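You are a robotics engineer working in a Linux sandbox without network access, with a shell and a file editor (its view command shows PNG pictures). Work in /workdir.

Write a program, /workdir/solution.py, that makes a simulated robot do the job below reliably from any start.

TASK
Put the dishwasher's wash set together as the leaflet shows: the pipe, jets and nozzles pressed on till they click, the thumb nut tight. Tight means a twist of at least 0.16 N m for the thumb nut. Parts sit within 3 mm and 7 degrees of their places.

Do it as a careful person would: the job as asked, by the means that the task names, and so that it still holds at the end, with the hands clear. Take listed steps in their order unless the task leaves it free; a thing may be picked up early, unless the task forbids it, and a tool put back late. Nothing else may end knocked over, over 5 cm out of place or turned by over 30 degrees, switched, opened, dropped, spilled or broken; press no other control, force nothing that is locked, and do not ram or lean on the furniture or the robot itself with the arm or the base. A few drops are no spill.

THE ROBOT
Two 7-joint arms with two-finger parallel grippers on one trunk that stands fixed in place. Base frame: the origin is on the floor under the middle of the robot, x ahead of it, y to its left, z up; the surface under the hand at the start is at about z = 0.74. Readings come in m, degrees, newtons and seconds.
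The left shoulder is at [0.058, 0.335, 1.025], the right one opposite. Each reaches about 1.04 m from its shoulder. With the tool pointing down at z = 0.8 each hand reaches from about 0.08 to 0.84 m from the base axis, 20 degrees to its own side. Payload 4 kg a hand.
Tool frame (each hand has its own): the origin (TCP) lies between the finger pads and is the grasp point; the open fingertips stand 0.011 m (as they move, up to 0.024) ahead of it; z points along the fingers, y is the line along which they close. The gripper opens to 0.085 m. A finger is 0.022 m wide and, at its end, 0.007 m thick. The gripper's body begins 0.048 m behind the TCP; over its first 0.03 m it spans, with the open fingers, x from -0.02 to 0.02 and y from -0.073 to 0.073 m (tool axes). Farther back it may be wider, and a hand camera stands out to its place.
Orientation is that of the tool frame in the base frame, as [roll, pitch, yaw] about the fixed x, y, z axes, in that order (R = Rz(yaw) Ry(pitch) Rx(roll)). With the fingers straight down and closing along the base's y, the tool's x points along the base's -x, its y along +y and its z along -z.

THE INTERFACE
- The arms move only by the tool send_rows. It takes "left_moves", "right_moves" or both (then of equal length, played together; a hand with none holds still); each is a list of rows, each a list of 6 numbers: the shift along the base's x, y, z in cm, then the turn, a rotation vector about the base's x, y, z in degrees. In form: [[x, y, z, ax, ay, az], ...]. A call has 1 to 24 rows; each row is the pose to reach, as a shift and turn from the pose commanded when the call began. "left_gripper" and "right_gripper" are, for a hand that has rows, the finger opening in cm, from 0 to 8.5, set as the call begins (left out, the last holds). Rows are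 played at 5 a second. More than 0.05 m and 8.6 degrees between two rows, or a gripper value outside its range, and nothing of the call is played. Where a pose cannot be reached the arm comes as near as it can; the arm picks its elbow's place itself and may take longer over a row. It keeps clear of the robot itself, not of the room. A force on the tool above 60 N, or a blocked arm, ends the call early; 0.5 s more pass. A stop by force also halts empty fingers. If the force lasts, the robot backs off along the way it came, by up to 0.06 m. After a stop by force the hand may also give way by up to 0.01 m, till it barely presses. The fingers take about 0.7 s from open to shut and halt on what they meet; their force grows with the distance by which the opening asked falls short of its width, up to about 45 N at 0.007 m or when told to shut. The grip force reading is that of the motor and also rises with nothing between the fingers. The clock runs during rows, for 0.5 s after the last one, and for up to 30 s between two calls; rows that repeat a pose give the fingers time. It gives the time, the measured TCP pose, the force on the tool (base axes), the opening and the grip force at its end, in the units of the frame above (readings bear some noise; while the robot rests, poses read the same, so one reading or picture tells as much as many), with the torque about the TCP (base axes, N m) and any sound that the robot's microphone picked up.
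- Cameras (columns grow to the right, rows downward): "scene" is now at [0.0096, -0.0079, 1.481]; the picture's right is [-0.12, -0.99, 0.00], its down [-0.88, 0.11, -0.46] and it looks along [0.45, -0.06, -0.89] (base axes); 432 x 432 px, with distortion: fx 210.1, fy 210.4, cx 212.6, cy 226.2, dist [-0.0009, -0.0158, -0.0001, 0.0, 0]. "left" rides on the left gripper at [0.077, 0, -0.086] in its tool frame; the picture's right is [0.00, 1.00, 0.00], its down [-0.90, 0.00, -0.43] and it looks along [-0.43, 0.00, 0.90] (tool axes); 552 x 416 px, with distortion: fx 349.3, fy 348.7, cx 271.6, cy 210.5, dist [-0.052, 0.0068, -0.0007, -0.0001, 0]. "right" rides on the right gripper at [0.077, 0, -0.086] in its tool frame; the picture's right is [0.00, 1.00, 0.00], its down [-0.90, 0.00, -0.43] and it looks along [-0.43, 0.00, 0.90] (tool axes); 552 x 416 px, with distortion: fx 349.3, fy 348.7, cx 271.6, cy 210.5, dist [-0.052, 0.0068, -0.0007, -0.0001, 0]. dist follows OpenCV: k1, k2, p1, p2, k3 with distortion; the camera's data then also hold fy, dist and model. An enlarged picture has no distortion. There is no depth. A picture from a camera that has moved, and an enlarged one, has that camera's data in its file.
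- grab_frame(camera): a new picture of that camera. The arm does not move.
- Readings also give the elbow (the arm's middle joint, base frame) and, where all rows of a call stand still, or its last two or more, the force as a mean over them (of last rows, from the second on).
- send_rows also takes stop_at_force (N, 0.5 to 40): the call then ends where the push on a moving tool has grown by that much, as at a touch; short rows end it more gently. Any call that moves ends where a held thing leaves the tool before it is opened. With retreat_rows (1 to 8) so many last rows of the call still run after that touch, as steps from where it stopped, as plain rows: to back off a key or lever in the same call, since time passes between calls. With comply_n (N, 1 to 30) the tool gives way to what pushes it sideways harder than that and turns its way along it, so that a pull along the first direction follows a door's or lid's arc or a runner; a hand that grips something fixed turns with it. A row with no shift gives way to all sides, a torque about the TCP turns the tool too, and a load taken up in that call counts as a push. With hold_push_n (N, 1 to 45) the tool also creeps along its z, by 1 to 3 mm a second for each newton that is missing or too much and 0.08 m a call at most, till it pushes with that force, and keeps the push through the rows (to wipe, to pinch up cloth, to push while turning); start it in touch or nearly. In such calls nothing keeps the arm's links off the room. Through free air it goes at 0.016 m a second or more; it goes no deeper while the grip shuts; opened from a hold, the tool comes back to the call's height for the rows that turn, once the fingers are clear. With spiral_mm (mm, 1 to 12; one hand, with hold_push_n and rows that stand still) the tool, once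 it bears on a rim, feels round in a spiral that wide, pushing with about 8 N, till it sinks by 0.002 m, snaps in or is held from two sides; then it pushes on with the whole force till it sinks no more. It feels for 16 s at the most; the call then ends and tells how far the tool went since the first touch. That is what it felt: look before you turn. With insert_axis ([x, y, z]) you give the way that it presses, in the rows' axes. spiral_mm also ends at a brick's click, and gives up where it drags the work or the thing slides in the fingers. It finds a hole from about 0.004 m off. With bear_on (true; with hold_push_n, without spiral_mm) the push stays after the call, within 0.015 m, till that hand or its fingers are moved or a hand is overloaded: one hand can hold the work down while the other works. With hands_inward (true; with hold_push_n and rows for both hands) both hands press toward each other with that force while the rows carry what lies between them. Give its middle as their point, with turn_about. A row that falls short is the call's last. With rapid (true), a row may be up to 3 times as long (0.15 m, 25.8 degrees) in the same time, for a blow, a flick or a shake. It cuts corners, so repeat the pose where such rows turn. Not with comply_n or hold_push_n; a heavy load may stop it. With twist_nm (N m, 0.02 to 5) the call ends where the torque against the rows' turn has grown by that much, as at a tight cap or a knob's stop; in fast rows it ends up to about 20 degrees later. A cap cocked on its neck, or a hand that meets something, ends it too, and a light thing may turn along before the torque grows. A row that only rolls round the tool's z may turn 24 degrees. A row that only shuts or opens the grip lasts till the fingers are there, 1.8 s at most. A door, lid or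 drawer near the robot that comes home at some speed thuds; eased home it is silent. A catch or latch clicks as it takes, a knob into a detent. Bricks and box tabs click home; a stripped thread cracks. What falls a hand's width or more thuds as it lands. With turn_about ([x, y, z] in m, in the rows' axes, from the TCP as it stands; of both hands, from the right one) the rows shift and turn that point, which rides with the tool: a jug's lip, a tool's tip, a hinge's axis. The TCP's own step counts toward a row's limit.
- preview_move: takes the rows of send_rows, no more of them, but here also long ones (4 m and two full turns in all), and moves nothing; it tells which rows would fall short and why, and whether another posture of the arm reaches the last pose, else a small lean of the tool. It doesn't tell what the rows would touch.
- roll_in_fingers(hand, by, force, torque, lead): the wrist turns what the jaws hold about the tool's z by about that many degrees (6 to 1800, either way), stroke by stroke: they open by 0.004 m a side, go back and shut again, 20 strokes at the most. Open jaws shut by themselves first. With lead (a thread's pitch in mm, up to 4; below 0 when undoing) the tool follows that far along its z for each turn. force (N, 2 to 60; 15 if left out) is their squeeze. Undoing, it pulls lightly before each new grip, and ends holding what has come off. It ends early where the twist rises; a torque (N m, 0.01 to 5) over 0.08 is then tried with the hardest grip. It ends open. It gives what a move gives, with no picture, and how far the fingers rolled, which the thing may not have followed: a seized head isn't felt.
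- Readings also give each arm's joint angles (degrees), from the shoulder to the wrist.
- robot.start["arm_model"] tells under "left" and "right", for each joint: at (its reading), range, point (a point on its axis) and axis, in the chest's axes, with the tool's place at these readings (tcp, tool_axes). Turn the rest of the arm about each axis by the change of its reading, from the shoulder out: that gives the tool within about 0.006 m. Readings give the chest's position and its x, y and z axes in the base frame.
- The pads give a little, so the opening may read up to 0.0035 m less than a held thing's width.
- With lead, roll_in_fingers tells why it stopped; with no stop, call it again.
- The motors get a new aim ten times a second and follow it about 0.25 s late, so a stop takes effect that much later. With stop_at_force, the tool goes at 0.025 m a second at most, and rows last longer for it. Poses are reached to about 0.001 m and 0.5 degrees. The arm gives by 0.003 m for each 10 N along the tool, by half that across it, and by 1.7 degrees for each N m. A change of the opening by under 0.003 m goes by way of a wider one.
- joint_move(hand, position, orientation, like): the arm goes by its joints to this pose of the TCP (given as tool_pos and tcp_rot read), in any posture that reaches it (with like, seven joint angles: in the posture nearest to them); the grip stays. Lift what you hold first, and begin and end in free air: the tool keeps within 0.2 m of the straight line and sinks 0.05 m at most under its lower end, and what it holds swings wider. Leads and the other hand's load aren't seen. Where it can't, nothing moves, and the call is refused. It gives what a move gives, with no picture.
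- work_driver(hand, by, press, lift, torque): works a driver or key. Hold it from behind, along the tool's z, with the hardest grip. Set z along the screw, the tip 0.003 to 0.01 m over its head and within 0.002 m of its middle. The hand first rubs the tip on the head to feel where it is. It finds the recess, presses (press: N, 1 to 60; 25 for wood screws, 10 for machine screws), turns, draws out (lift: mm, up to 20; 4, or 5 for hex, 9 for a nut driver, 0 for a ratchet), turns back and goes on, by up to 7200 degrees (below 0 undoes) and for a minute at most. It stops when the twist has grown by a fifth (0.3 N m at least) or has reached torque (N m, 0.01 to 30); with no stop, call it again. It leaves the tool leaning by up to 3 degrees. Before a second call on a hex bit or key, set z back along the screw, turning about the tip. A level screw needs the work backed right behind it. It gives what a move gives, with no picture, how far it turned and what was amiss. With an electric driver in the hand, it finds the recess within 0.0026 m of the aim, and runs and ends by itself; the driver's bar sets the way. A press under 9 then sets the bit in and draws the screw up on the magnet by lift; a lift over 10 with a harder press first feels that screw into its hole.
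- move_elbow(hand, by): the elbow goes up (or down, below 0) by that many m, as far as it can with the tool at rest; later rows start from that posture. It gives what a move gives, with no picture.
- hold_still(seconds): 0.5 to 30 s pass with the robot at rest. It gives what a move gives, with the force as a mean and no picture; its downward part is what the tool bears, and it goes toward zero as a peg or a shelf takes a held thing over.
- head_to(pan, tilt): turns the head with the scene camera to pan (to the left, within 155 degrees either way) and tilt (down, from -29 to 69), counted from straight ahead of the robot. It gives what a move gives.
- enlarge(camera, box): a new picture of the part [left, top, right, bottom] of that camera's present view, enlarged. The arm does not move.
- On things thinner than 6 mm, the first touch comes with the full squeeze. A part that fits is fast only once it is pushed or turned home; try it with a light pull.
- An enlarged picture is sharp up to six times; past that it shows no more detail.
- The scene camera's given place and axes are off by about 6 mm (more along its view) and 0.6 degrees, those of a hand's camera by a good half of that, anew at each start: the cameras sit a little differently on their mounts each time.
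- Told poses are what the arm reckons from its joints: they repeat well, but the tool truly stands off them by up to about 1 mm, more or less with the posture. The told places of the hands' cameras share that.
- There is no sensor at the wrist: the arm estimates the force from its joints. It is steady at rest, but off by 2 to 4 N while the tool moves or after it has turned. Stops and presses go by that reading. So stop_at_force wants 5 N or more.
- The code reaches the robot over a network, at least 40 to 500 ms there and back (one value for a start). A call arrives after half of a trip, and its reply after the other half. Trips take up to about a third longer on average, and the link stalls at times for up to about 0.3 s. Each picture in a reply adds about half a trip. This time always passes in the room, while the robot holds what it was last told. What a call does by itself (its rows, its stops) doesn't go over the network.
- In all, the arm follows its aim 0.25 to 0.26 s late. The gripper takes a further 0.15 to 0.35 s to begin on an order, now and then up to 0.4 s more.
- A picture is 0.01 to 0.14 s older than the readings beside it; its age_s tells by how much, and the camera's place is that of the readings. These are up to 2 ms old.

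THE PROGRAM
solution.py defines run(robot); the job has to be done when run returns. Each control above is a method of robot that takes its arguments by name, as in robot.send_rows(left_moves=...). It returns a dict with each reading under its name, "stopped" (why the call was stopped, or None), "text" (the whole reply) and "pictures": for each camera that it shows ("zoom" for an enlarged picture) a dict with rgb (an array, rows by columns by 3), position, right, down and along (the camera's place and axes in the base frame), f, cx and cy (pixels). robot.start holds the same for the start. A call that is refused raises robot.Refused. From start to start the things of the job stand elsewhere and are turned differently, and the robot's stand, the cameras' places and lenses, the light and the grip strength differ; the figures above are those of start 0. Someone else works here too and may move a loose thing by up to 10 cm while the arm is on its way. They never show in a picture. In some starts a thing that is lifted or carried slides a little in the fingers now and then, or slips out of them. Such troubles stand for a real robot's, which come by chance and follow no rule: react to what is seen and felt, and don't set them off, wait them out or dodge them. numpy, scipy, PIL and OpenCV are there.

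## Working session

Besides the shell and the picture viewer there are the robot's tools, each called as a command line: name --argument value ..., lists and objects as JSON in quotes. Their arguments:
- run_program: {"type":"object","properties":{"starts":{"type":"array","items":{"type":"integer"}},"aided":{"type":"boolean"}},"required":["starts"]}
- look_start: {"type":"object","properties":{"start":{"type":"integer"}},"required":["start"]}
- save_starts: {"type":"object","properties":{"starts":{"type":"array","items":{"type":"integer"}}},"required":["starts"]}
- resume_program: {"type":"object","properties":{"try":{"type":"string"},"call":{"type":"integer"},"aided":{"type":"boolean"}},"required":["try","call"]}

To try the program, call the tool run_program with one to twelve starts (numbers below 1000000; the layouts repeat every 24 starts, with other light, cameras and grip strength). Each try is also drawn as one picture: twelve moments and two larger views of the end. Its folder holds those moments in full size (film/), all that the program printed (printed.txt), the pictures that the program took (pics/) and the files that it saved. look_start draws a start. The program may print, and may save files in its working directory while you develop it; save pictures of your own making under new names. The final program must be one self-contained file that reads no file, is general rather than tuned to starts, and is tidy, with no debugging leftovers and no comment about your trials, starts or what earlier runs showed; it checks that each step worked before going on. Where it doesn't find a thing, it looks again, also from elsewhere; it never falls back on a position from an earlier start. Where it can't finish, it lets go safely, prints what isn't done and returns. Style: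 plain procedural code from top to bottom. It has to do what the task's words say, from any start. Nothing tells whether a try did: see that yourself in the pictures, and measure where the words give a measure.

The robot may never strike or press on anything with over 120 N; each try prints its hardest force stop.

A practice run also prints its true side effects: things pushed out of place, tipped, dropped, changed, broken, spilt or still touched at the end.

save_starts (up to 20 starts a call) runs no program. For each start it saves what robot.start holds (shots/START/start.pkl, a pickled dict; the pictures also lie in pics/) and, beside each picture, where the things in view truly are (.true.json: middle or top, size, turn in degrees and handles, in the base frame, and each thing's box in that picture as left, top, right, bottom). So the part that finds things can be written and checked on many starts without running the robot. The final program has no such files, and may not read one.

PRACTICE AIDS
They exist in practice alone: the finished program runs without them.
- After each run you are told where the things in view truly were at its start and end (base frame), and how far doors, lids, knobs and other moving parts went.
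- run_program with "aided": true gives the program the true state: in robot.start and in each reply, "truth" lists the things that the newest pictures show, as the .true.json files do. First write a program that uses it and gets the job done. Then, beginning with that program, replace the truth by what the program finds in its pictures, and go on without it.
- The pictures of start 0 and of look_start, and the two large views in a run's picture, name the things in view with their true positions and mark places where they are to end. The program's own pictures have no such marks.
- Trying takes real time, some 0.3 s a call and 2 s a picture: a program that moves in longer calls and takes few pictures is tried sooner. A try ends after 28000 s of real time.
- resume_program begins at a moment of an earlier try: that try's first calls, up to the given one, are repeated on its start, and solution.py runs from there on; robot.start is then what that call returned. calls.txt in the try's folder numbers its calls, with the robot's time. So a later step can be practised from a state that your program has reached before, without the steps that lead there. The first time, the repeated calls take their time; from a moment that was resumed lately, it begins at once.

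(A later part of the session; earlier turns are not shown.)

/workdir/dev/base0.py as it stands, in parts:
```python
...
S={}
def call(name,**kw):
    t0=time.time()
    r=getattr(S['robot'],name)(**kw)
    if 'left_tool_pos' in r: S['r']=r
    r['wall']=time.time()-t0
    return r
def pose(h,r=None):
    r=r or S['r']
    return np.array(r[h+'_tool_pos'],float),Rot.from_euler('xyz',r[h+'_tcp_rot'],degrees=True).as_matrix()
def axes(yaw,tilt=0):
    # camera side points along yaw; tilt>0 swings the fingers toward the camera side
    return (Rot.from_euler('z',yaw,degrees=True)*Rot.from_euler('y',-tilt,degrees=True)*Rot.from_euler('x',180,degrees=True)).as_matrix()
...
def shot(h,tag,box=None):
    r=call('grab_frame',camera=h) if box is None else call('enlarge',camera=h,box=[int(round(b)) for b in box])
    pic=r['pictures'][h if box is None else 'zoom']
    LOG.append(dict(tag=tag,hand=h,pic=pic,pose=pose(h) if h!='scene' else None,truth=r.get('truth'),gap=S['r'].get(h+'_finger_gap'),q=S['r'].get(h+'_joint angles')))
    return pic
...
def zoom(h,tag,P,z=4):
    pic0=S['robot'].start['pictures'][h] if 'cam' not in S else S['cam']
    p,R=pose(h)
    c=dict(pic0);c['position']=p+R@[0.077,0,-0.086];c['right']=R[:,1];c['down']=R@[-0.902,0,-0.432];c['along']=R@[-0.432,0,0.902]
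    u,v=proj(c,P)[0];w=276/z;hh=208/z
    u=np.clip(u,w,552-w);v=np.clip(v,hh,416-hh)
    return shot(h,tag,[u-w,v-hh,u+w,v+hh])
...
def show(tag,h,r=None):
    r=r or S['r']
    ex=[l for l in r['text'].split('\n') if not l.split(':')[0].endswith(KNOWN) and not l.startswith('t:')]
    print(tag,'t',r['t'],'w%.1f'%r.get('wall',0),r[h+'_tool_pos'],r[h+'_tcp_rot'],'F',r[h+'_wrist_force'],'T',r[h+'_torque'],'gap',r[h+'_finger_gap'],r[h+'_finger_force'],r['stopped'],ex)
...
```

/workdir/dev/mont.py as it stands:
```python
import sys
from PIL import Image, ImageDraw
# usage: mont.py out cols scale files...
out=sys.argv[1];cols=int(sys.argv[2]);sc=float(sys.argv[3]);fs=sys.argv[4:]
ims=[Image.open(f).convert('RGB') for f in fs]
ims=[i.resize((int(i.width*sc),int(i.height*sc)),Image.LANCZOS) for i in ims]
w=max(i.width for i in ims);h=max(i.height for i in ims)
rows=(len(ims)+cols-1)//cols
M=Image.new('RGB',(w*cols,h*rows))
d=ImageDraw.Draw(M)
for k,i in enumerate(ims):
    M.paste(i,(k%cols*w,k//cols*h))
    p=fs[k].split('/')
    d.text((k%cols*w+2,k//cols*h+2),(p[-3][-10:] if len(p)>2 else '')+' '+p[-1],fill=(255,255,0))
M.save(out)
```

```bash
cd /workdir; ls runs/003*/ runs/003*/pics | grep -v json | tr '\n' ' '; head -c 5500 runs/003*/printed.txt; cat runs/003*/calls.txt | head -12
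```

```text
runs/003_start0/: calls.txt film film.png log.pkl pics printed.txt solution.py  runs/003_start0/pics: 000_left.png 000_right.png 000_scene.png 005_right.png 007_right.png 010_right.png 012_right.png 015_right.png 017_right.png 018_zoom.png 019_zoom.png 022_right.png 023_zoom.png 024_zoom.png 028_right.png 029_zoom.png 030_zoom.png 032_right.png 033_zoom.png 034_zoom.png 035_scene.png t: 3.2
left_tool_pos: [0.2995, 0.5003, 1.1]
left_tcp_rot: [-179.7, 0.4, -180.0]
left_wrist_force: [-0.1, 0.7, -1.0]
left_torque: [-0.02, 0.11, 0.0]
left_finger_gap: 0.0851
left_finger_force: 0.0
left_joint angles: [-99.8, 39.7, -115.6, 97.7, 35.6, 99.3, 164.8]
left_elbow: [0.001, 0.5881, 1.3522]
right_tool_pos: [0.4766, -0.2615, 1.0617]
right_tcp_rot: [-180.0, 0.1, 179.9]
right_wrist_force: [1.3, -0.4, -0.2]
right_torque: [0.06, 0.36, 0.03]
right_finger_gap: 0.0851
right_finger_force: 0.1
right_joint angles: [-35.2, 34.1, -77.5, 83.7, 33.2, 88.3, 139.1]
right_elbow: [0.2422, -0.4711, 1.377]
left joints allow a turn about the tool's z of: [30.0, -360.0]
chest position: [-0.0001, -0.0001, 1.0247]
chest axes: [[1.0, 0.0, 0.0], [0.0, 1.0, 0.0001], [0.0, -0.0001, 1.0]]
head pan, tilt: [-6.9, 62.8] dict_keys(['stopped', 'text', 't', 'left_tool_pos', 'left_tcp_rot', 'left_wrist_force', 'left_torque', 'left_finger_gap', 'left_finger_force', 'left_joint angles', 'left_elbow', 'right_tool_pos', 'right_tcp_rot', 'right_wrist_force', 'right_torque', 'right_finger_gap', 'right_finger_force', 'right_joint angles', 'right_elbow', "left joints allow a turn about the tool's z of", 'chest position', 'chest axes', 'head pan, tilt', 'truth', 'pictures', 'wall']) dict_keys([]) 2.6463775634765625
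right hand would fall short: row 2 (row 2: joint 4, 7 at its end (1 is at the shoulder); short by 0.148 m and 0.0 degrees; no clear posture reaches the last pose from here) dict_keys(['stopped', 'text', 'right hand would fall short', 'truth', 'pictures', 'wall'])
jm t 16.6 w12.2 [0.4978, -0.1112, 1.0298] [-179.9, -0.1, 149.9] F [-0.1, 0.4, -1.9] T [0.02, 0.14, 0.23] gap 0.0851 0.0 None []
[2.8, 31.2, -41.1, 75.2, -159.9, -81.0, -72.9]
jm t 20.8 w4.1 [0.498, -0.1115, 1.0296] [-179.8, 0.0, 90.3] F [-0.9, 1.6, -2.6] T [-0.26, 0.22, 0.19] gap 0.0851 0.1 None []
[-2.4, 34.7, -52.6, 74.9, -153.1, -83.3, -137.9]
jm t 36.4 w13.8 [0.498, -0.111, 1.0301] [179.8, 0.0, 29.9] F [0.2, -0.4, 6.4] T [-0.14, 0.13, 0.06] gap 0.0851 0.0 None []
[-7.5, 41.0, -68.5, 74.8, -142.2, -88.1, 153.4]
jm t 40.2 w3.2 [0.4982, -0.1114, 1.0301] [179.9, 0.1, -29.8] F [1.4, -1.2, 6.4] T [-0.11, 0.28, -0.08] gap 0.0851 0.0 None []
[-5.0, 37.2, -59.7, 74.8, -148.4, -85.2, 98.5]
jm t 44.0 w3.6 [0.4982, -0.1113, 1.03] [-179.9, 0.0, -90.0] F [-1.0, -1.6, 4.6] T [0.21, 0.1, 0.08] gap 0.0851 0.0 None []
[-4.4, 36.4, -57.8, 75.0, -149.7, -84.4, 39.3]
jm t 46.6 w2.0 [0.4979, -0.2487, 1.0503] [180.0, 15.0, -90.1] F [1.2, -0.3, 3.5] T [-0.29, 0.47, 0.03] gap 0.0851 0.0 None []
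[-40.9, 34.2, -70.9, 83.9, -161.0, -77.3, 62.1]
jm t 50.9 w3.9 [0.6174, -0.1798, 1.0503] [179.8, 14.9, -30.2] F [1.1, -2.2, 7.1] T [-0.23, -0.11, 0.09] gap 0.0851 0.1 None []
[-0.1, 57.4, -57.6, 26.2, -145.1, -115.2, 122.4]
ref it found no way there; nothing moved
jm t 65.7 w13.4 [0.4979, 0.0269, 1.05] [-179.8, 14.8, 90.3] F [1.0, -0.1, -2.4] T [-0.04, 0.41, 0.16] gap 0.0851 0.1 None []
[33.2, 51.4, -43.8, 35.9, -138.2, -112.5, -144.9]
jm t 69.2 w3.1 [0.3788, -0.0422, 1.0503] [179.9, 15.2, 149.9] F [1.5, 0.1, -2.0] T [0.01, 0.44, 0.1] gap 0.0851 0.1 None []
[9.5, 28.0, -66.8, 89.0, -139.6, -85.2, -110.2]
                                                                                                                                                                                                                                                                                                                                                                                                                                                                                                                                                                                                                                                                                                                                                                                                                                                                                                                                                                                                                                                                                                                                                                                                                                                                                                                                                                                                                                                                                                                                                            
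1 3.2 s send_rows
2 3.3 s preview_move
3 16.6 s joint_move
4 16.7 s grab_frame
5 20.8 s joint_move
6 20.9 s grab_frame
7 36.4 s joint_move
8 36.5 s grab_frame
9 40.2 s joint_move
10 40.3 s grab_frame
11 44.0 s joint_move
12 44.1 s grab_frame
```

```bash
cd /workdir; P=runs/003_start0/pics; python3 dev/mont.py /tmp/a.png 3 1 $P/005_right.png $P/010_right.png $P/015_right.png $P/017_right.png $P/018_zoom.png $P/019_zoom.png $P/022_right.png $P/023_zoom.png $P/024_zoom.png $P/032_right.png $P/033_zoom.png $P/034_zoom.png
```

```text
(no output)
```

View /tmp/a.png

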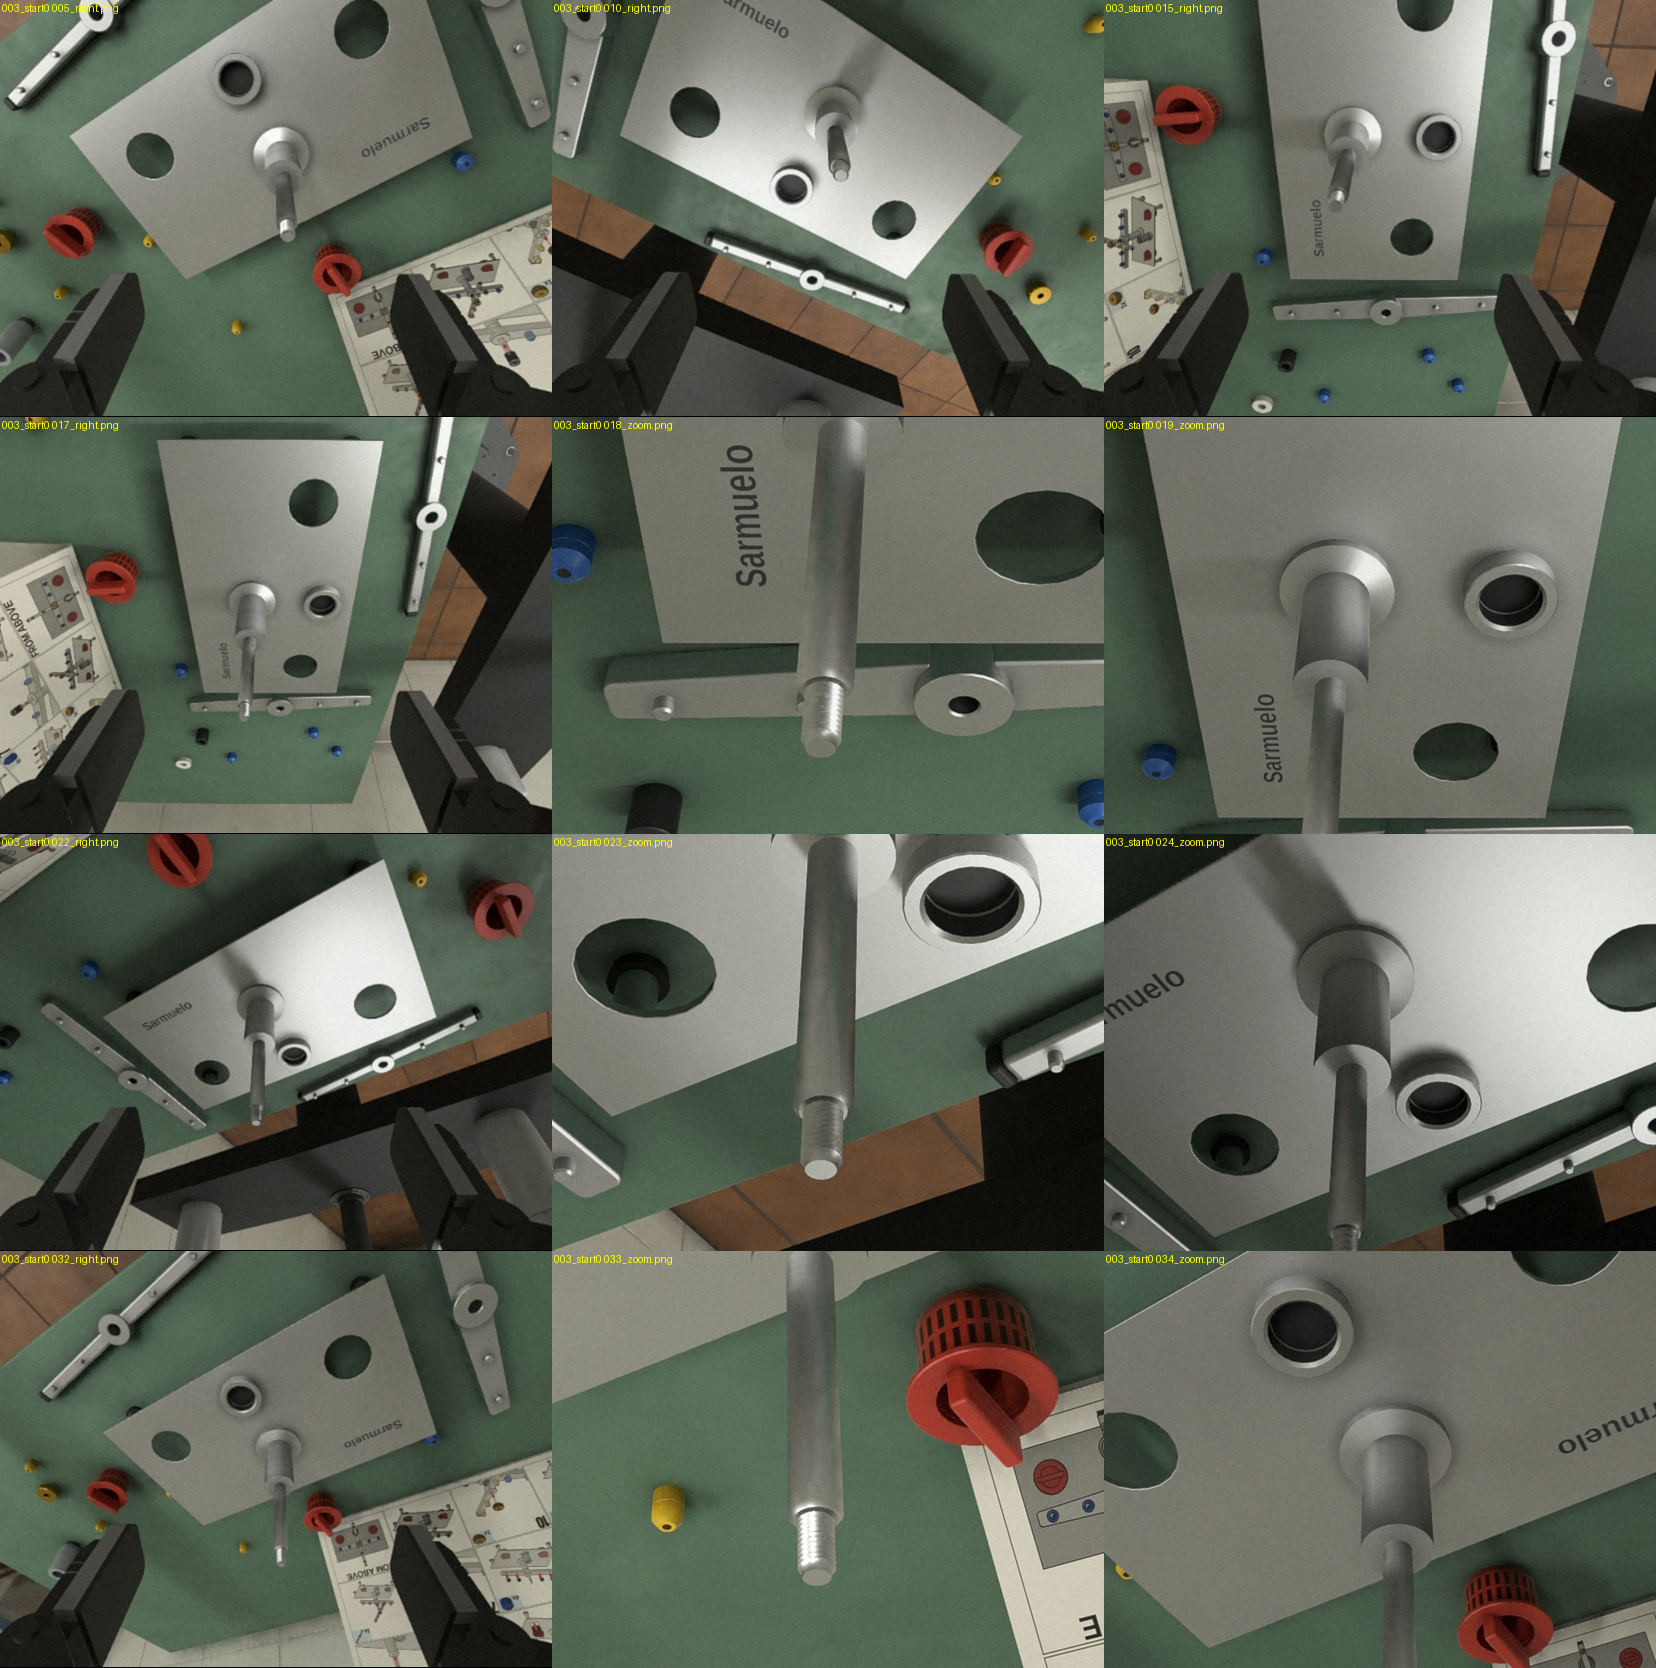

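```bash
cd /workdir; cat > dev/vis0.py <<'E'
import numpy as np, cv2, pickle
from scipy.spatial.transform import Rotation as Rot
from scipy.optimize import least_squares
from scipy import ndimage as ndi
def camR(pic):
    M=np.c_[pic['right'],pic['down'],pic['along']];u,_,v=np.linalg.svd(M);return u@v
def adj(pic,d):
    c=dict(pic);R=camR(pic);c['position']=pic['position']+R@d[:3];R=R@Rot.from_rotvec(d[3:]).as_matrix()
    c['right'],c['down'],c['along']=R.T;return c
def proj(pic,P):
    d=(np.atleast_2d(P)-pic['position'])@np.c_[pic['right'],pic['down'],pic['along']]
    x=d[:,0]/d[:,2];y=d[:,1]/d[:,2]
    k=pic.get('dist',np.zeros(5));r2=x*x+y*y;s=1+k[0]*r2+k[1]*r2*r2
    xd=x*s+2*k[2]*x*y+k[3]*(r2+2*x*x);yd=y*s+k[2]*(r2+2*y*y)+2*k[3]*x*y
    return np.c_[pic['cx']+pic['f']*xd,pic['cy']+pic.get('fy',pic['f'])*yd]
def ray(pic,uv):
    K=np.array([[pic['f'],0,pic['cx']],[0,pic.get('fy',pic['f']),pic['cy']],[0,0,1]])
    n=cv2.undistortPoints(np.array(uv,float).reshape(-1,1,2),K,np.array(pic.get('dist',np.zeros(5)),float))[:,0]
    return np.c_[n,np.ones(len(n))]@camR(pic).T
def onz(pic,uv,z):
    d=ray(pic,uv);return pic['position']+d*((z-pic['position'][2])/d[:,2])[:,None]
def tri(obs):
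    A=0;b=0
    for pic,uv in obs:
        d=ray(pic,uv)[0];d/=np.linalg.norm(d);M=np.eye(3)-np.outer(d,d);A=A+M;b=b+M@pic['position']
    return np.linalg.solve(A,b)
def circ(c,r,n=40,a0=0,a1=2*np.pi):
    a=np.linspace(a0,a1,n,endpoint=False);return np.array(c)+r*np.c_[np.cos(a),np.sin(a),0*a],np.c_[-np.sin(a),np.cos(a),0*a]
def line(a,b,n=30):
    a=np.array(a,float);b=np.array(b,float);t=np.linspace(.04,.96,n)[:,None];return a+t*(b-a),np.tile((b-a)/np.linalg.norm(b-a),(n,1))
def cat(L): return np.vstack([l[0] for l in L]),np.vstack([l[1] for l in L])
def search(pic,P,T,w):
    im=cv2.GaussianBlur(pic['rgb'].astype(np.float32),(0,0),0.7)
    uv=proj(pic,P);t=proj(pic,P+1e-4*T)-uv;t/=np.linalg.norm(t,axis=1)[:,None];n=np.c_[t[:,1],-t[:,0]]
    s=np.arange(-w-1,w+1.01,.25)
    g=0
    for o in (-1.5,0,1.5):
        q=(uv[:,None]+s[None,:,None]*n[:,None]+o*t[:,None]).astype(np.float32)
        g=g+np.stack([ndi.map_coordinates(im[...,c],[q[...,1],q[...,0]],order=1,mode='nearest') for c in range(3)],-1)/3
    G=np.linalg.norm(ndi.gaussian_filter1d(g,2.5,axis=1,order=1),axis=2)*4
    i=np.argmax(G[:,4:-4],1)+4;k=np.arange(len(P));a,b,c=G[k,i-1],G[k,i],G[k,i+1]
    off=s[i]+.25*np.clip(.5*(a-c)/(a-2*b+c-1e-9),-1,1)
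    H,W=im.shape[:2]
    ok=(b>=a)&(b>=c)&(b>3)&(uv[:,0]>w+2)&(uv[:,1]>w+2)&(uv[:,0]<W-w-3)&(uv[:,1]<H-w-3)
    return uv+off[:,None]*n,n,ok
def draw(pic,P,sc=2,col=(255,0,255),im=None):
    if im is None: im=cv2.resize(pic['rgb'],None,fx=sc,fy=sc,interpolation=cv2.INTER_CUBIC)
    for u,v in proj(pic,P):
        if abs(u)<1e4 and abs(v)<1e4: cv2.circle(im,(int(((u+.5)*sc-.5)*16),int(((v+.5)*sc-.5)*16)),16,col,-1,cv2.LINE_AA,4)
    return im
def mont(ims,cols,fn):
    h=max(i.shape[0] for i in ims);w=max(i.shape[1] for i in ims);M=np.zeros((h*((len(ims)+cols-1)//cols),w*cols,3),np.uint8)
    for k,i in enumerate(ims): M[k//cols*h:k//cols*h+i.shape[0],k%cols*w:k%cols*w+i.shape[1]]=i
    cv2.imwrite(fn,M[...,::-1])
np.set_printoptions(precision=4,suppress=True,linewidth=200)
E
cat > dev/m1.py <<'E'
from vis0 import *
L=pickle.load(open('runs/003_start0/log.pkl','rb'))
print([l['tag'] for l in L]);pics=[l['pic'] for l in L]
print({k:v for k,v in pics[6].items() if k!='rgb'})
print('tip',tri([(pics[6],(819-552,745-417)),(pics[9],(820-552,1170-834)),(pics[15],(817-552,1577-1251))]))
print('shoulder',tri([(pics[7],(1330-1104,683-417)),(pics[10],(1351-1104,1070-834)),(pics[16],(1397-1104,1548-1251))]))
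print('socket',tri([(pics[7],(1511-1104,600-417)),(pics[10],(1439-1104,1101-834)),(pics[16],(1303-1104,1331-1251))]))
print('hole',tri([(pics[0],(150,156)),(pics[2],(893-552,220)),(pics[5],(313,502-417))]))
print('corner',tri([(pics[0],(71,135)),(pics[2],(906-552,278)),(pics[5],(383,441-417))]))
V=[0,1,2,3,4,5,8,11,14];ZV={5:[6,7],8:[9,10],11:[12,13],14:[15,16]}
def model(g):
    x,y,z,a,W,hx,hy,hr=g[:8];Lh=.165
    c=[(-Lh,-W,0),(Lh,-W,0),(Lh,W,0),(-Lh,W,0)]
    P,T=cat([line(c[i],c[(i+1)%4],40) for i in range(4)]+[circ((s*hx,hy,0),hr) for s in(-1,1)])
    R=Rot.from_euler('z',a).as_matrix();return P@R.T+[x,y,z],T@R.T
x=np.r_[.498,-.111,.782,-np.pi/2,.095,.11,-.045,.0225,np.zeros(6)]
for w in (9,6,3,2):
    obs=[search(adj(pics[i],x[8:14]),*model(x),w) for i in V]
    def res(x):
        P,_=model(x);return np.concatenate([((proj(adj(pics[i],x[8:14]),P)-q)*n).sum(1)[ok] for i,(q,n,ok) in zip(V,obs)])
    r=least_squares(res,x,loss='soft_l1',f_scale=.3,x_scale=.001);x=r.x;print(w,x,np.median(abs(r.fun)))
P,T=model(x)
for i in V:
    q,n,ok=search(adj(pics[i],x[8:14]),P,T,2)
    f=lambda d:((proj(adj(adj(pics[i],x[8:14]),d),P)-q)*n).sum(1)[ok]
    r=least_squares(f,np.zeros(6),loss='soft_l1',f_scale=.2,x_scale=.001);R=camR(pics[i])
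    r3=least_squares(lambda d:f(np.r_[d,0,0,0]),np.zeros(3),loss='soft_l1',f_scale=.2,x_scale=.001)
    print(i,R@r.x[:3]*1e3,np.degrees(R@r.x[3:]),np.median(abs(r.fun)),R@r3.x*1e3,np.median(abs(r3.fun)))
    p,Rt=L[i]['pose'];print('    mount',Rt.T@(pics[i]['position']-p),Rt.T@pics[i]['along'])
mont([draw(adj(pics[i],x[8:14]),P,1.5) for i in (0,2,5,14)],2,'/tmp/a.png')
np.save('/tmp/x1.npy',x)
E
python3 dev/m1.py
```

```text
['plate150', 'plate90', 'plate30', 'plate-30', 'plate-90', 'side-90', 'top', 'mid', 'side-30', 'top', 'mid', 'side90', 'top', 'mid', 'side150', 'top', 'mid', 'sc']
{'position': array([ 0.4976, -0.3465,  1.1129]), 'right': array([-1.    ,  0.0028,  0.0002]), 'down': array([0.0023, 0.7625, 0.647 ]), 'along': array([ 0.0016,  0.647 , -0.7625]), 'f': 1384.0, 'cx': 378.5, 'cy': -33.9, 'age_s': 0.04}
tip [ 0.5198 -0.1135  0.9502]
shoulder [ 0.5198 -0.1137  0.8561]
socket [ 0.4404 -0.1129  0.7985]
hole [ 0.4568 -0.2247  0.7861]
corner [ 0.4015 -0.2789  0.7872]
9 [ 0.4982 -0.1132  0.7888 -1.5667  0.095   0.1099 -0.0402  0.0224  0.0006 -0.0003  0.0044  0.0001  0.0052 -0.0089] 0.18657808854406954
6 [ 0.4982 -0.1132  0.7887 -1.5673  0.095   0.1099 -0.0402  0.0227  0.0006 -0.0003  0.0045  0.0001  0.005  -0.0085] 0.16648383590181365
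3 [ 0.4982 -0.1132  0.7887 -1.5673  0.095   0.1099 -0.0402  0.0227  0.0006 -0.0005  0.0045 -0.0003  0.0051 -0.0085] 0.16803471679845383
2 [ 0.4982 -0.1132  0.7887 -1.5675  0.095   0.1099 -0.0402  0.0227  0.0005 -0.0007  0.0045 -0.0008  0.0051 -0.0082] 0.16712589161705346
0 [ 0.51    0.5617 -0.2456] [-0.0776  0.0578 -0.038 ] 0.07233962531896841 [ 0.1237 -0.0025 -0.2256] 0.08053519676407943
    mount [ 0.0764 -0.0014 -0.0855] [-0.4317 -0.0003  0.9019]
1 [ 0.8024  0.2743 -0.1375] [-0.002   0.1339  0.0105] 0.062282055574629604 [ 0.0135  0.2369 -0.1326] 0.07026890213363132
    mount [ 0.0756 -0.0001 -0.0854] [-0.4322  0.0004  0.9018]
2 [ 0.8753 -0.4832 -0.0376] [ 0.0618  0.1718 -0.0139] 0.053457904557417696 [-0.1676 -0.0309  0.1607] 0.08163245568159938
    mount [ 0.0762  0.0011 -0.0852] [-0.4305  0.001   0.9026]
3 [ 0.7455 -1.3304 -0.1244] [ 0.1818  0.1105 -0.0377] 0.06691598258741165 [ 0.1549 -0.0481  0.2622] 0.09509408878733548
    mount [ 0.0771  0.0012 -0.0853] [-0.428   0.0012  0.9039]
4 [ 0.2186 -0.76   -0.0782] [ 0.0923  0.0339 -0.0033] 0.07276022313380709 [ 0.0218 -0.1755  0.1557] 0.07740254717884909
    mount [ 0.0781  0.0002 -0.0855] [-0.429  -0.      0.9033]
5 [ 1.2669 -0.6905  0.1136] [0.1061 0.193  0.0202] 0.08563521414631858 [ 0.0488 -0.178   0.7546] 0.11282526563162289
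    mount [ 0.0783  0.     -0.0858] [-0.4276 -0.0008  0.904 ]
8 [ 1.1487 -0.5731 -0.2181] [0.0908 0.15   0.0586] 0.08474691402739096 [ 0.2754 -0.2196  0.6858] 0.10791916087654546
    mount [ 0.0776  0.0009 -0.0851] [-0.4295  0.0009  0.9031]
11 [ 0.6541 -0.5734 -0.3573] [ 0.0803  0.093  -0.0222] 0.08763925456652868 [ 0.0143 -0.1936 -0.8276] 0.09560803777152672
    mount [ 0.0759 -0.0004 -0.0852] [-0.4329  0.0009  0.9014]
14 [ 0.7771 -0.4771 -0.1513] [ 0.0534  0.0931 -0.031 ] 0.07750416785759874 [ 0.2656 -0.2593 -0.6998] 0.0986771696102627
    mount [ 0.0761 -0.0013 -0.0852] [-0.4307 -0.0006  0.9025]
```

```bash
cd /workdir; cat >> dev/vis0.py <<'E'
_a=np.radians(25.5)
MR=np.c_[[0,1,0],[-np.cos(_a),0,-np.sin(_a)],[-np.sin(_a),0,np.cos(_a)]];MP=np.array([.077,0,-.086])
def fromtool(l,E=np.zeros(3)):
    c=dict(l['pic']);p,R=l['pose'];R=Rot.from_rotvec(E).as_matrix()@R;c['position']=p+R@MP;c['right'],c['down'],c['along']=(R@MR).T;return c
def fromcam(l,E=np.zeros(3)):
    c=dict(l['pic']);R=Rot.from_rotvec(E).as_matrix();p=l['pose'][0];c['position']=p+R@(c['position']-p);c['right'],c['down'],c['along']=(R@camR(c)).T;return c
E
cat > dev/m2.py <<'E'
from vis0 import *
L=pickle.load(open('runs/003_start0/log.pkl','rb'))
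V=[0,1,2,3,4,5,8,11,14]
def model(g):
    x,y,z,a,W,hx,hy,hr=g[:8];Lh=.165
    c=[(-Lh,-W,0),(Lh,-W,0),(Lh,W,0),(-Lh,W,0)]
    P,T=cat([line(c[i],c[(i+1)%4],40) for i in range(4)]+[circ((s*hx,hy,0),hr) for s in(-1,1)])
    R=Rot.from_euler('z',a).as_matrix();return P@R.T+[x,y,z],T@R.T
for F in (fromcam,fromtool):
  x=np.r_[.498,-.111,.787,-np.pi/2,.095,.11,-.04,.0225,np.zeros(9)]
  C=lambda i,x:adj(F(L[i],np.r_[x[14:17]]),x[8:14])
  for w in (9,6,3,2):
    obs=[search(C(i,x),*model(x),w) for i in V]
    def res(x):
        P,_=model(x);return np.concatenate([((proj(C(i,x),P)-q)*n).sum(1)[ok] for i,(q,n,ok) in zip(V,obs)])
    r=least_squares(res,x,loss='soft_l1',f_scale=.3,x_scale=.001);x=r.x
  print(w,x,np.median(abs(r.fun)))
  P,T=model(x)
  for i in V+[7,10,13,16]:
    q,n,ok=search(C(i,x),P,T,3)
    f=lambda d:((proj(adj(C(i,x),d),P)-q)*n).sum(1)[ok];R=camR(L[i]['pic'])
    r3=least_squares(lambda d:f(np.r_[d,0,0,0]),np.zeros(3),loss='soft_l1',f_scale=.2,x_scale=.001)
    p,Rt=L[i]['pose']
    print(i,R@r3.x*1e3,'%.2f'%np.median(abs(r3.fun)),(L[i]['pic']['position']-fromtool(L[i])['position'])*1e3,Rot.from_matrix(R@(Rt@MR).T).as_rotvec()*1e3)
np.save('/tmp/x2.npy',x)
E
python3 dev/m2.py
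```

```text
2 [ 0.4977 -0.1124  0.7887 -1.5656  0.095   0.1099 -0.0402  0.0227  0.0001 -0.0006  0.0045 -0.0007  0.007  -0.0108  0.0025  0.0017 -0.0015] 0.11815412412461142
0 [ 0.0665  0.0114 -0.1241] 0.12 [-0.1886 -1.4708 -0.5341] [-1.0926 -0.9668  0.1883]
1 [0.0059 0.316  0.0297] 0.08 [-0.097  -1.4005 -0.5995] [-1.8526 -1.0798 -1.2645]
2 [-0.1677 -0.0217  0.1833] 0.06 [-0.1014 -1.3438 -0.7995] [-1.3885 -0.8863 -1.1342]
3 [ 0.0873 -0.0275  0.1584] 0.07 [-0.5227 -1.0887 -0.6653] [-2.6411 -1.7134 -0.3308]
4 [-0.0328 -0.1015 -0.0177] 0.09 [-0.1499 -1.1    -0.4999] [-1.6722 -0.3496  0.6811]
5 [0.0277 0.0704 0.0925] 0.10 [-0.0313 -1.1654 -0.5406] [-3.2216 -0.0552 -1.1581]
8 [ 0.0816 -0.1949  0.0571] 0.08 [-0.1745 -0.9058 -1.0086] [-1.9358 -0.1267 -0.4661]
11 [ 0.0337  0.0577 -0.1966] 0.09 [-0.3954 -1.3139 -0.477 ] [-2.6274 -0.9887  0.3431]
14 [ 0.0947 -0.1953 -0.0875] 0.09 [ 0.2691 -1.6437 -0.5027] [-0.9541  0.3235  0.1976]
7 [ 0.3913 -0.2453  0.1653] 0.10 [-0.1313 -1.1654 -0.5406] [-3.3621  0.2915 -1.0486]
10 [ 0.6253 -0.264   0.2373] 0.10 [-0.2745 -1.2058 -0.8086] [-1.6569 -0.4132 -1.0034]
13 [-0.422   0.2814 -0.0719] 0.10 [-0.2954 -1.4139 -0.477 ] [-2.5246 -1.0209  0.2548]
16 [-0.8058 -0.0511  0.2241] 0.12 [ 0.2691 -1.6437 -0.4027] [-0.8746  0.8117 -0.1272]
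2 [ 0.4977 -0.1114  0.789  -1.5691  0.095   0.1099 -0.0402  0.0227  0.0008 -0.0007  0.0048 -0.0005  0.0043 -0.0072 -0.0009  0.0014 -0.0009] 0.1358460793686066
0 [0.0976 0.079  0.0455] 0.09 [-0.1886 -1.4708 -0.5341] [-1.0926 -0.9668  0.1883]
1 [-0.0257  0.1824  0.1807] 0.08 [-0.097  -1.4005 -0.5995] [-1.8526 -1.0798 -1.2645]
2 [-0.1897  0.1981 -0.0069] 0.07 [-0.1014 -1.3438 -0.7995] [-1.3885 -0.8863 -1.1342]
3 [ 0.0871 -0.0831 -0.0683] 0.07 [-0.5227 -1.0887 -0.6653] [-2.6411 -1.7134 -0.3308]
4 [-0.1601  0.0744  0.1778] 0.10 [-0.1499 -1.1    -0.4999] [-1.6722 -0.3496  0.6811]
5 [-0.0034 -0.4089  0.0086] 0.10 [-0.0313 -1.1654 -0.5406] [-3.2216 -0.0552 -1.1581]
8 [-0.0068  0.1016 -0.1137] 0.09 [-0.1745 -0.9058 -1.0086] [-1.9358 -0.1267 -0.4661]
11 [ 0.0633 -0.2029  0.0923] 0.09 [-0.3954 -1.3139 -0.477 ] [-2.6274 -0.9887  0.3431]
14 [ 0.2609 -0.0412 -0.3179] 0.08 [ 0.2691 -1.6437 -0.5027] [-0.9541  0.3235  0.1976]
7 [ 0.1563 -0.6567 -0.0512] 0.16 [-0.1313 -1.1654 -0.5406] [-3.3621  0.2915 -1.0486]
10 [ 0.6319 -0.0969  0.3482] 0.17 [-0.2745 -1.2058 -0.8086] [-1.6569 -0.4132 -1.0034]
13 [-0.2593  0.0365  0.2137] 0.07 [-0.2954 -1.4139 -0.477 ] [-2.5246 -1.0209  0.2548]
16 [-0.7152 -0.0601 -0.2406] 0.10 [ 0.2691 -1.6437 -0.4027] [-0.8746  0.8117 -0.1272]
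```

```bash
cd /workdir; cat > dev/base1.py <<'E'
SH={'left':np.array([.058,.335,1.025]),'right':np.array([.058,-.335,1.025])}
def wrap(a): return (a+180)%360-180
def azim(h,p): return np.degrees(np.arctan2(p[1]-SH[h][1],p[0]-SH[h][0]))
def yawtilt(R):
    yaw=np.degrees(np.arctan2(R[0,1],-R[1,1]));d=np.array([np.cos(np.radians(yaw)),np.sin(np.radians(yaw)),0])
    return yaw,np.degrees(np.arctan2(R[:,2]@d,-R[2,2]))
def move(h,*ways,grip=None,**kw):
    p,R=pose(h);yaw,tilt=yawtilt(R)
    q7=S['r'][h+'_joint angles'][6]*(1 if h=='right' else -1)
    yaw=azim(h,p)+q7+wrap(yaw-azim(h,p)-q7)
    a=np.r_[p,yaw,tilt];pts=[]
    for w in ways:
        b=np.r_[w[0],azim(h,w[0])+wrap(w[1]-azim(h,w[0])),w[2]]
        n=int(max(1,np.ceil(np.linalg.norm((b-a)[:3])/.047),np.ceil(np.linalg.norm((b-a)[3:])/8)))
        pts+=[a+(b-a)*k/n for k in range(1,n+1)];a=b
    for i in range(0,len(pts),20):
        rows=[[*map(float,(q[:3]-p)*100),*map(float,Rot.from_matrix(axes(*q[3:])@R.T).as_rotvec(degrees=True))] for q in pts[i:i+20]]
        k=dict(kw);k[h+'_moves']=rows
        if grip is not None: k[h+'_gripper']=grip
        r=call('send_rows',**k)
        q=pts[i:i+20][-1];p,R=q[:3],axes(*q[3:])
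        if r['stopped']: break
    return r
E
cat > dev/e2.py <<'E'
def main(robot):
    T=robot.start['truth']
    def P(n,i=0): return np.array([t['centre'] for t in T if t['name']==n][i])
    move('left',([0.35,0.55,1.1],120,0))
    for h,items in (('right',[('basket',P('filter basket',1),-100),('pipe',P('overflow pipe'),-100),('nut',np.array([.461,-.478,.748]),-100),('nozzle',P('rinse nozzle',2),-100),('rinse',P('rinse arm'),-120)]),
                    ('left',[('jet',P('wash jet',0),100),('ring',P('bearing ring'),120),('spacer',P('spacer'),120),('wash',P('wash arm'),94)])):
        for n,c,yaw in items:
            r=move(h,(c+[0,0,.10],yaw,0));show(n,h);print(r[h+'_joint angles'],np.round(pose(h)[0]-c-[0,0,.1],4))
            shot(h,n+'_full');zoom(h,n+'_top',c,6 if n in('nut','nozzle','jet','ring','spacer') else 3.5)
            R=axes(yaw,-40);cam=c-R@np.array([-.5,0,.866])*.26
            r=move(h,(cam-R@[.077,0,-.086]+[0,0,.02],yaw,-40));show(n,h);print(r[h+'_joint angles'])
            zoom(h,n+'_side',c,6 if n in('nut','nozzle','jet','ring','spacer') else 3.5)
            if n in('rinse','wash'):
                shot(h,n+'_sidefull')
                R=axes(yaw,25);r=move(h,(c+[0,0,.3]-R@[.077,0,-.086],yaw,25));shot(h,n+'_above')
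        if h=='right':
            move(h,([.3,-.25,1.1],-100,0),([.35,-.55,1.1],-100,0))
    h='left'
    move(h,([.48,.13,1.1],90,0))
    for yaw,tilt in ((90,-20),(30,0),(-45,25),(-130,0)):
        R=axes(yaw,tilt);p=np.array([.498,-.111,.79])-R@np.array([-0.35,0,0.93])*0.38-R@[0.077,0,-0.086];p[2]=max(p[2],1.02)
        r=move(h,(p,yaw,tilt));show('cal',h);print(r[h+'_joint angles'],np.round(pose(h)[0]-p,4));shot(h,'cal')
    move(h,([.45,.15,1.05],90,0))
    shot('scene','sc');shot('scene','gripper',[70,70,190,190])
E
cat dev/base0.py dev/base1.py dev/e2.py > solution.py
```

```text
(no output)
```

run_program --starts '[0]' --aided true

```text
start 0: the program ran to its end; ended at 90 s after 68 calls; force stops 0; side effects: none; picture: runs/004_start0/film.png
truly, at the start (base frame, m): sump plate middle [0.498, -0.111, 0.844], turned -90.0 degrees; filter basket middle [0.679, -0.126, 0.768], turned -176.0 degrees; filter basket middle [0.487, -0.365, 0.768], turned -169.0 degrees; bearing ring middle [0.679, 0.341, 0.745], turned 35.0 degrees; wash arm middle [0.482, 0.126, 0.752], turned 4.0 degrees; spacer middle [0.624, 0.229, 0.752], turned -45.0 degrees; rinse arm middle [0.327, -0.196, 0.75], turned -83.0 degrees; overflow pipe middle [0.568, -0.559, 0.771], turned -72.0 degrees; wash jet middle [0.576, 0.314, 0.748], turned 61.0 degrees; wash jet middle [0.366, 0.289, 0.748], turned -11.0 degrees; wash jet middle [0.635, 0.053, 0.748], turned 53.0 degrees; wash jet middle [0.417, 0.223, 0.748], turned 112.0 degrees; rinse nozzle middle [0.715, -0.289, 0.748], turned 48.0 degrees; rinse nozzle middle [0.549, -0.462, 0.748], turned 30.0 degrees; rinse nozzle middle [0.406, -0.448, 0.748], turned 10.0 degrees; rinse nozzle middle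 [0.544, -0.306, 0.748], turned 75.0 degrees
truly, at the end (base frame, m): sump plate middle [0.498, -0.111, 0.844], turned -90.0 degrees; filter basket middle [0.679, -0.126, 0.768], turned -176.0 degrees; filter basket middle [0.487, -0.365, 0.768], turned -169.0 degrees; bearing ring middle [0.679, 0.341, 0.745], turned 35.0 degrees; wash arm middle [0.482, 0.126, 0.752], turned 4.0 degrees; spacer middle [0.624, 0.229, 0.752], turned -45.0 degrees; rinse arm middle [0.327, -0.196, 0.75], turned -83.0 degrees; overflow pipe middle [0.568, -0.559, 0.771], turned -72.0 degrees; wash jet middle [0.576, 0.314, 0.748], turned 61.0 degrees; wash jet middle [0.366, 0.289, 0.748], turned -11.0 degrees; wash jet middle [0.635, 0.053, 0.748], turned 53.0 degrees; wash jet middle [0.417, 0.223, 0.748], turned 112.0 degrees; rinse nozzle middle [0.715, -0.289, 0.748], turned 48.0 degrees; rinse nozzle middle [0.549, -0.462, 0.748], turned 30.0 degrees; rinse nozzle middle [0.406, -0.448, 0.748], turned 10.0 degrees; rinse nozzle middle [0.544, -0.306, 0.748], turned 75.0 degrees
, 89.9] F [-2.5, 0.8, -0.2] T [-0.07, -0.19, 0.19] gap 0.0851 0.1 None ["left joints allow a turn about the tool's z of: [340.0, -70.0]"]
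[7.5, 27.3, -25.2, 81.3, -6.6, 64.0, -116.8] [0.0007 0.0007 0.0013]
cal t 76.9 w2.3 [0.5459, -0.083, 1.0567] [-179.9, 0.0, 30.0] F [-3.1, 1.3, 1.1] T [-0.08, -0.42, 0.29] gap 0.0851 0.1 None ["left joints allow a turn about the tool's z of: [250.0, -100.0]"]
[36.6, 54.5, -23.4, 19.6, 19.8, 107.4, -74.6] [-0.0006 -0.     -0.0007]
cal t 79.6 w2.3 [0.4537, -0.0674, 1.0566] [-179.9, -24.8, -45.2] F [-3.0, -0.2, 0.5] T [0.28, -0.49, 0.3] gap 0.0851 0.1 None ["left joints allow a turn about the tool's z of: [220.0, -180.0]"]
[13.6, 24.2, -46.8, 87.4, 26.9, 52.7, -21.0] [-0.0003 -0.0004  0.0006]
cal t 82.8 w3.0 [0.4625, -0.1537, 1.0563] [179.6, -0.1, -129.7] F [-0.9, 1.0, -0.2] T [0.08, -0.32, 0.15] gap 0.0851 0.0 None ["left joints allow a turn about the tool's z of: [110.0, -250.0]"]
[41.3, 55.5, -51.1, 24.3, 42.1, 107.9, 68.7] [ 0.0005  0.0002 -0.0011]
```

```bash
cd /workdir; D=$(ls -d runs/* | tail -1); echo $D; cat $D/printed.txt | sed 's/ *$//' | cut -c1-330
```

```text
runs/004_start0
basket t 17.0 w3.8 [0.4867, -0.365, 0.8671] [-180.0, 0.0, -100.0] F [2.0, -1.2, 3.6] T [-0.08, 0.5, 0.06] gap 0.0851 0.0 None ["right joints allow a turn about the tool's z of: [140.0, -330.0]"]
[-4.9, 28.6, 0.0, 105.2, 0.0, 46.2, -95.1] [-0.0003  0.     -0.0009]
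basket t 19.1 w2.1 [0.4649, -0.4923, 0.8628] [-179.7, 39.8, -99.6] F [1.6, -0.8, 4.4] T [-0.53, 0.36, 0.08] gap 0.0851 0.1 None ["right joints allow a turn about the tool's z of: [150.0, -300.0]"]
[-53.0, 45.7, -14.6, 90.8, -24.9, 68.4, -44.8]
pipe t 21.6 w2.1 [0.5682, -0.5594, 0.8696] [179.7, 0.3, -100.4] F [0.7, -0.4, 2.4] T [-0.09, 0.31, 0.11] gap 0.0851 0.0 None ["right joints allow a turn about the tool's z of: [140.0, -290.0]"]
[-23.5, 42.7, 1.9, 76.8, -1.7, 60.8, -74.7] [ 0.0002 -0.0004 -0.0014]
pipe t 23.8 w1.9 [0.5449, -0.6881, 0.8638] [-179.5, 39.8, -99.7] F [2.6, 0.0, 4.3] T [-0.7, 0.49, 0.27] gap 0.0851 0.0 None ["right joints allow a turn about the tool's z of: [120.0, -240.0]"]
[-53.0, 73.1, -10.6, 26.1, -21.3, 105.7, -53.6]
nut t 26.3 w2.4 [0.4606, -0.4774, 0.8488] [180.0, 0.2, -100.2] F [0.9, -0.2, 4.0] T [-0.17, 0.09, -0.13] gap 0.0851 0.1 None ["right joints allow a turn about the tool's z of: [160.0, -310.0]"]
[-19.1, 30.3, 2.0, 106.7, -1.7, 43.1, -78.1] [-0.0004  0.0006  0.0008]
nut t 29.0 w1.9 [0.44, -0.6058, 0.8396] [179.9, 39.6, -99.7] F [1.8, -0.2, 4.6] T [-0.85, 0.35, 0.09] gap 0.0851 0.0 None ["right joints allow a turn about the tool's z of: [160.0, -270.0]"]
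[-59.8, 54.5, -11.9, 74.6, -19.5, 79.6, -40.8]
nozzle t 31.1 w1.8 [0.4056, -0.4471, 0.8479] [-179.6, 0.1, -100.0] F [1.3, -1.6, 3.3] T [0.11, 0.29, -0.04] gap 0.0851 0.0 None ["right joints allow a turn about the tool's z of: [160.0, -320.0]"]
[-17.5, 24.3, 2.1, 118.7, -1.7, 36.6, -79.2] [-0.0004  0.0009 -0.0001]
nozzle t 33.2 w1.5 [0.3838, -0.5765, 0.8407] [180.0, 39.9, -99.9] F [2.8, 0.9, 3.8] T [-0.87, 0.6, 0.23] gap 0.0851 0.0 None ["right joints allow a turn about the tool's z of: [170.0, -290.0]"]
[-63.6, 48.8, -11.3, 88.3, -19.8, 73.8, -35.2]
rinse t 37.6 w4.3 [0.3262, -0.1964, 0.8499] [-179.9, 0.3, -120.2] F [0.9, -0.1, 2.1] T [-0.18, 0.27, 0.07] gap 0.0851 0.0 None ["right joints allow a turn about the tool's z of: [120.0, -360.0]"]
[44.3, 18.3, 22.3, 130.6, -12.9, 32.8, -132.4] [-0.0008 -0.0004 -0.0001]
rinse t 39.4 w1.8 [0.3032, -0.2364, 0.8468] [179.9, 14.2, -119.9] F [1.8, 0.1, 3.5] T [-0.3, 0.67, 0.07] gap 0.0851 0.1 None ['right hand out of reach, approached as far as the arm can: row 2 (row 2: joint 4 at its end (1 is at the shoulder); short by 0.007 m and 2.0 degrees)', "right joints allow a turn about the tool's z of: [
[-2.1, 12.3, -10.9, 145.1, -32.8, 16.6, -97.2]
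jet t 48.5 w3.4 [0.5766, 0.3159, 0.8491] [180.0, -0.1, 99.9] F [-3.3, -0.5, -0.4] T [0.09, -0.63, -0.05] gap 0.0851 0.1 None ["left joints allow a turn about the tool's z of: [330.0, -120.0]"]
[-8.7, 40.9, -17.0, 87.5, 13.9, 53.6, -112.5] [0.0006 0.0019 0.0011]
jet t 51.4 w2.5 [0.5536, 0.4401, 0.8391] [179.9, 39.9, 99.8] F [-2.7, 0.1, 2.8] T [0.08, -0.15, 0.3] gap 0.0851 0.0 None ["left joints allow a turn about the tool's z of: [300.0, -130.0]"]
[-54.9, 58.0, -40.5, 82.2, -5.2, 60.4, -70.2]
ring t 54.1 w2.4 [0.6784, 0.3411, 0.8464] [-179.9, 0.1, 120.2] F [-1.0, 0.1, 0.1] T [-0.03, -0.01, 0.08] gap 0.0851 0.1 None ["left joints allow a turn about the tool's z of: [330.0, -80.0]"]
[-6.2, 52.7, -11.1, 61.8, 9.5, 66.4, -124.7] [-0.0006  0.0001  0.0014]
ring t 56.8 w2.0 [0.6145, 0.4523, 0.8359] [179.8, 39.8, 119.7] F [-1.1, 0.8, 0.6] T [0.1, 0.13, 0.12] gap 0.0851 0.0 None ["left joints allow a turn about the tool's z of: [310.0, -120.0]"]
[-54.2, 57.1, -39.5, 84.7, -10.5, 45.8, -82.3]
spacer t 59.6 w2.3 [0.6241, 0.2327, 0.8516] [179.9, 0.0, 120.0] F [-0.3, -0.3, -0.1] T [-0.03, -0.03, 0.03] gap 0.0851 0.1 None ["left joints allow a turn about the tool's z of: [350.0, -80.0]"]
[5.2, 46.0, -8.5, 74.4, 7.1, 60.0, -134.7] [ 0.0001  0.0037 -0.0004]
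spacer t 62.3 w2.2 [0.5583, 0.3391, 0.8454] [-179.8, 40.0, 120.0] F [0.8, 1.2, 0.7] T [-0.21, 0.5, -0.24] gap 0.0851 0.0 None ["left joints allow a turn about the tool's z of: [330.0, -130.0]"]
[-53.6, 50.3, -45.8, 106.4, -13.2, 28.2, -86.5]
wash t 64.4 w1.8 [0.4825, 0.1258, 0.8523] [179.7, 0.0, 94.4] F [-1.1, 2.0, 0.4] T [-0.32, -0.19, 0.04] gap 0.0851 0.0 None ["left joints allow a turn about the tool's z of: [350.0, -110.0]"]
[16.1, 35.1, -14.5, 97.9, 11.4, 48.1, -130.1] [ 0.0005 -0.0002  0.0003]
wash t 66.6 w1.9 [0.4729, 0.2557, 0.8445] [180.0, 40.2, 93.6] F [-0.9, 0.9, 1.7] T [-0.11, -0.05, 0.1] gap 0.0851 0.0 None ["left joints allow a turn about the tool's z of: [320.0, -140.0]"]
[-48.0, 49.8, -47.4, 110.3, -9.1, 37.5, -75.0]
cal t 74.5 w1.8 [0.4987, 0.0338, 1.0234] [180.0, 19.8, 89.9] F [-2.5, 0.8, -0.2] T [-0.07, -0.19, 0.19] gap 0.0851 0.1 None ["left joints allow a turn about the tool's z of: [340.0, -70.0]"]
[7.5, 27.3, -25.2, 81.3, -6.6, 64.0, -116.8] [0.0007 0.0007 0.0013]
cal t 76.9 w2.3 [0.5459, -0.083, 1.0567] [-179.9, 0.0, 30.0] F [-3.1, 1.3, 1.1] T [-0.08, -0.42, 0.29] gap 0.0851 0.1 None ["left joints allow a turn about the tool's z of: [250.0, -100.0]"]
[36.6, 54.5, -23.4, 19.6, 19.8, 107.4, -74.6] [-0.0006 -0.     -0.0007]
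cal t 79.6 w2.3 [0.4537, -0.0674, 1.0566] [-179.9, -24.8, -45.2] F [-3.0, -0.2, 0.5] T [0.28, -0.49, 0.3] gap 0.0851 0.1 None ["left joints allow a turn about the tool's z of: [220.0, -180.0]"]
[13.6, 24.2, -46.8, 87.4, 26.9, 52.7, -21.0] [-0.0003 -0.0004  0.0006]
cal t 82.8 w3.0 [0.4625, -0.1537, 1.0563] [179.6, -0.1, -129.7] F [-0.9, 1.0, -0.2] T [0.08, -0.32, 0.15] gap 0.0851 0.0 None ["left joints allow a turn about the tool's z of: [110.0, -250.0]"]
[41.3, 55.5, -51.1, 24.3, 42.1, 107.9, 68.7] [ 0.0005  0.0002 -0.0011]
```

```bash
cd /workdir; cat > dev/m3.py <<'E'
from vis0 import *
L=pickle.load(open('runs/004_start0/log.pkl','rb'))
D={l['tag']:l for l in L}
print([l['tag'] for l in L])
mont([D[n+s]['pic']['rgb'] for ns in (('basket','pipe','nut'),('nozzle','jet','ring')) for s in ('_top','_side') for n in ns],3,'/tmp/a.png')
mont([D[n]['pic']['rgb'] for n in ('spacer_top','rinse_top','wash_top','spacer_side','rinse_side','wash_side','gripper','rinse_above','wash_above','rinse_full','wash_full','wash_sidefull')],3,'/tmp/b.png')
E
python3 dev/m3.py
```

```text
['basket_full', 'basket_top', 'basket_side', 'pipe_full', 'pipe_top', 'pipe_side', 'nut_full', 'nut_top', 'nut_side', 'nozzle_full', 'nozzle_top', 'nozzle_side', 'rinse_full', 'rinse_top', 'rinse_side', 'rinse_sidefull', 'rinse_above', 'jet_full', 'jet_top', 'jet_side', 'ring_full', 'ring_top', 'ring_side', 'spacer_full', 'spacer_top', 'spacer_side', 'wash_full', 'wash_top', 'wash_side', 'wash_sidefull', 'wash_above', 'cal', 'cal', 'cal', 'cal', 'sc', 'gripper']
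```

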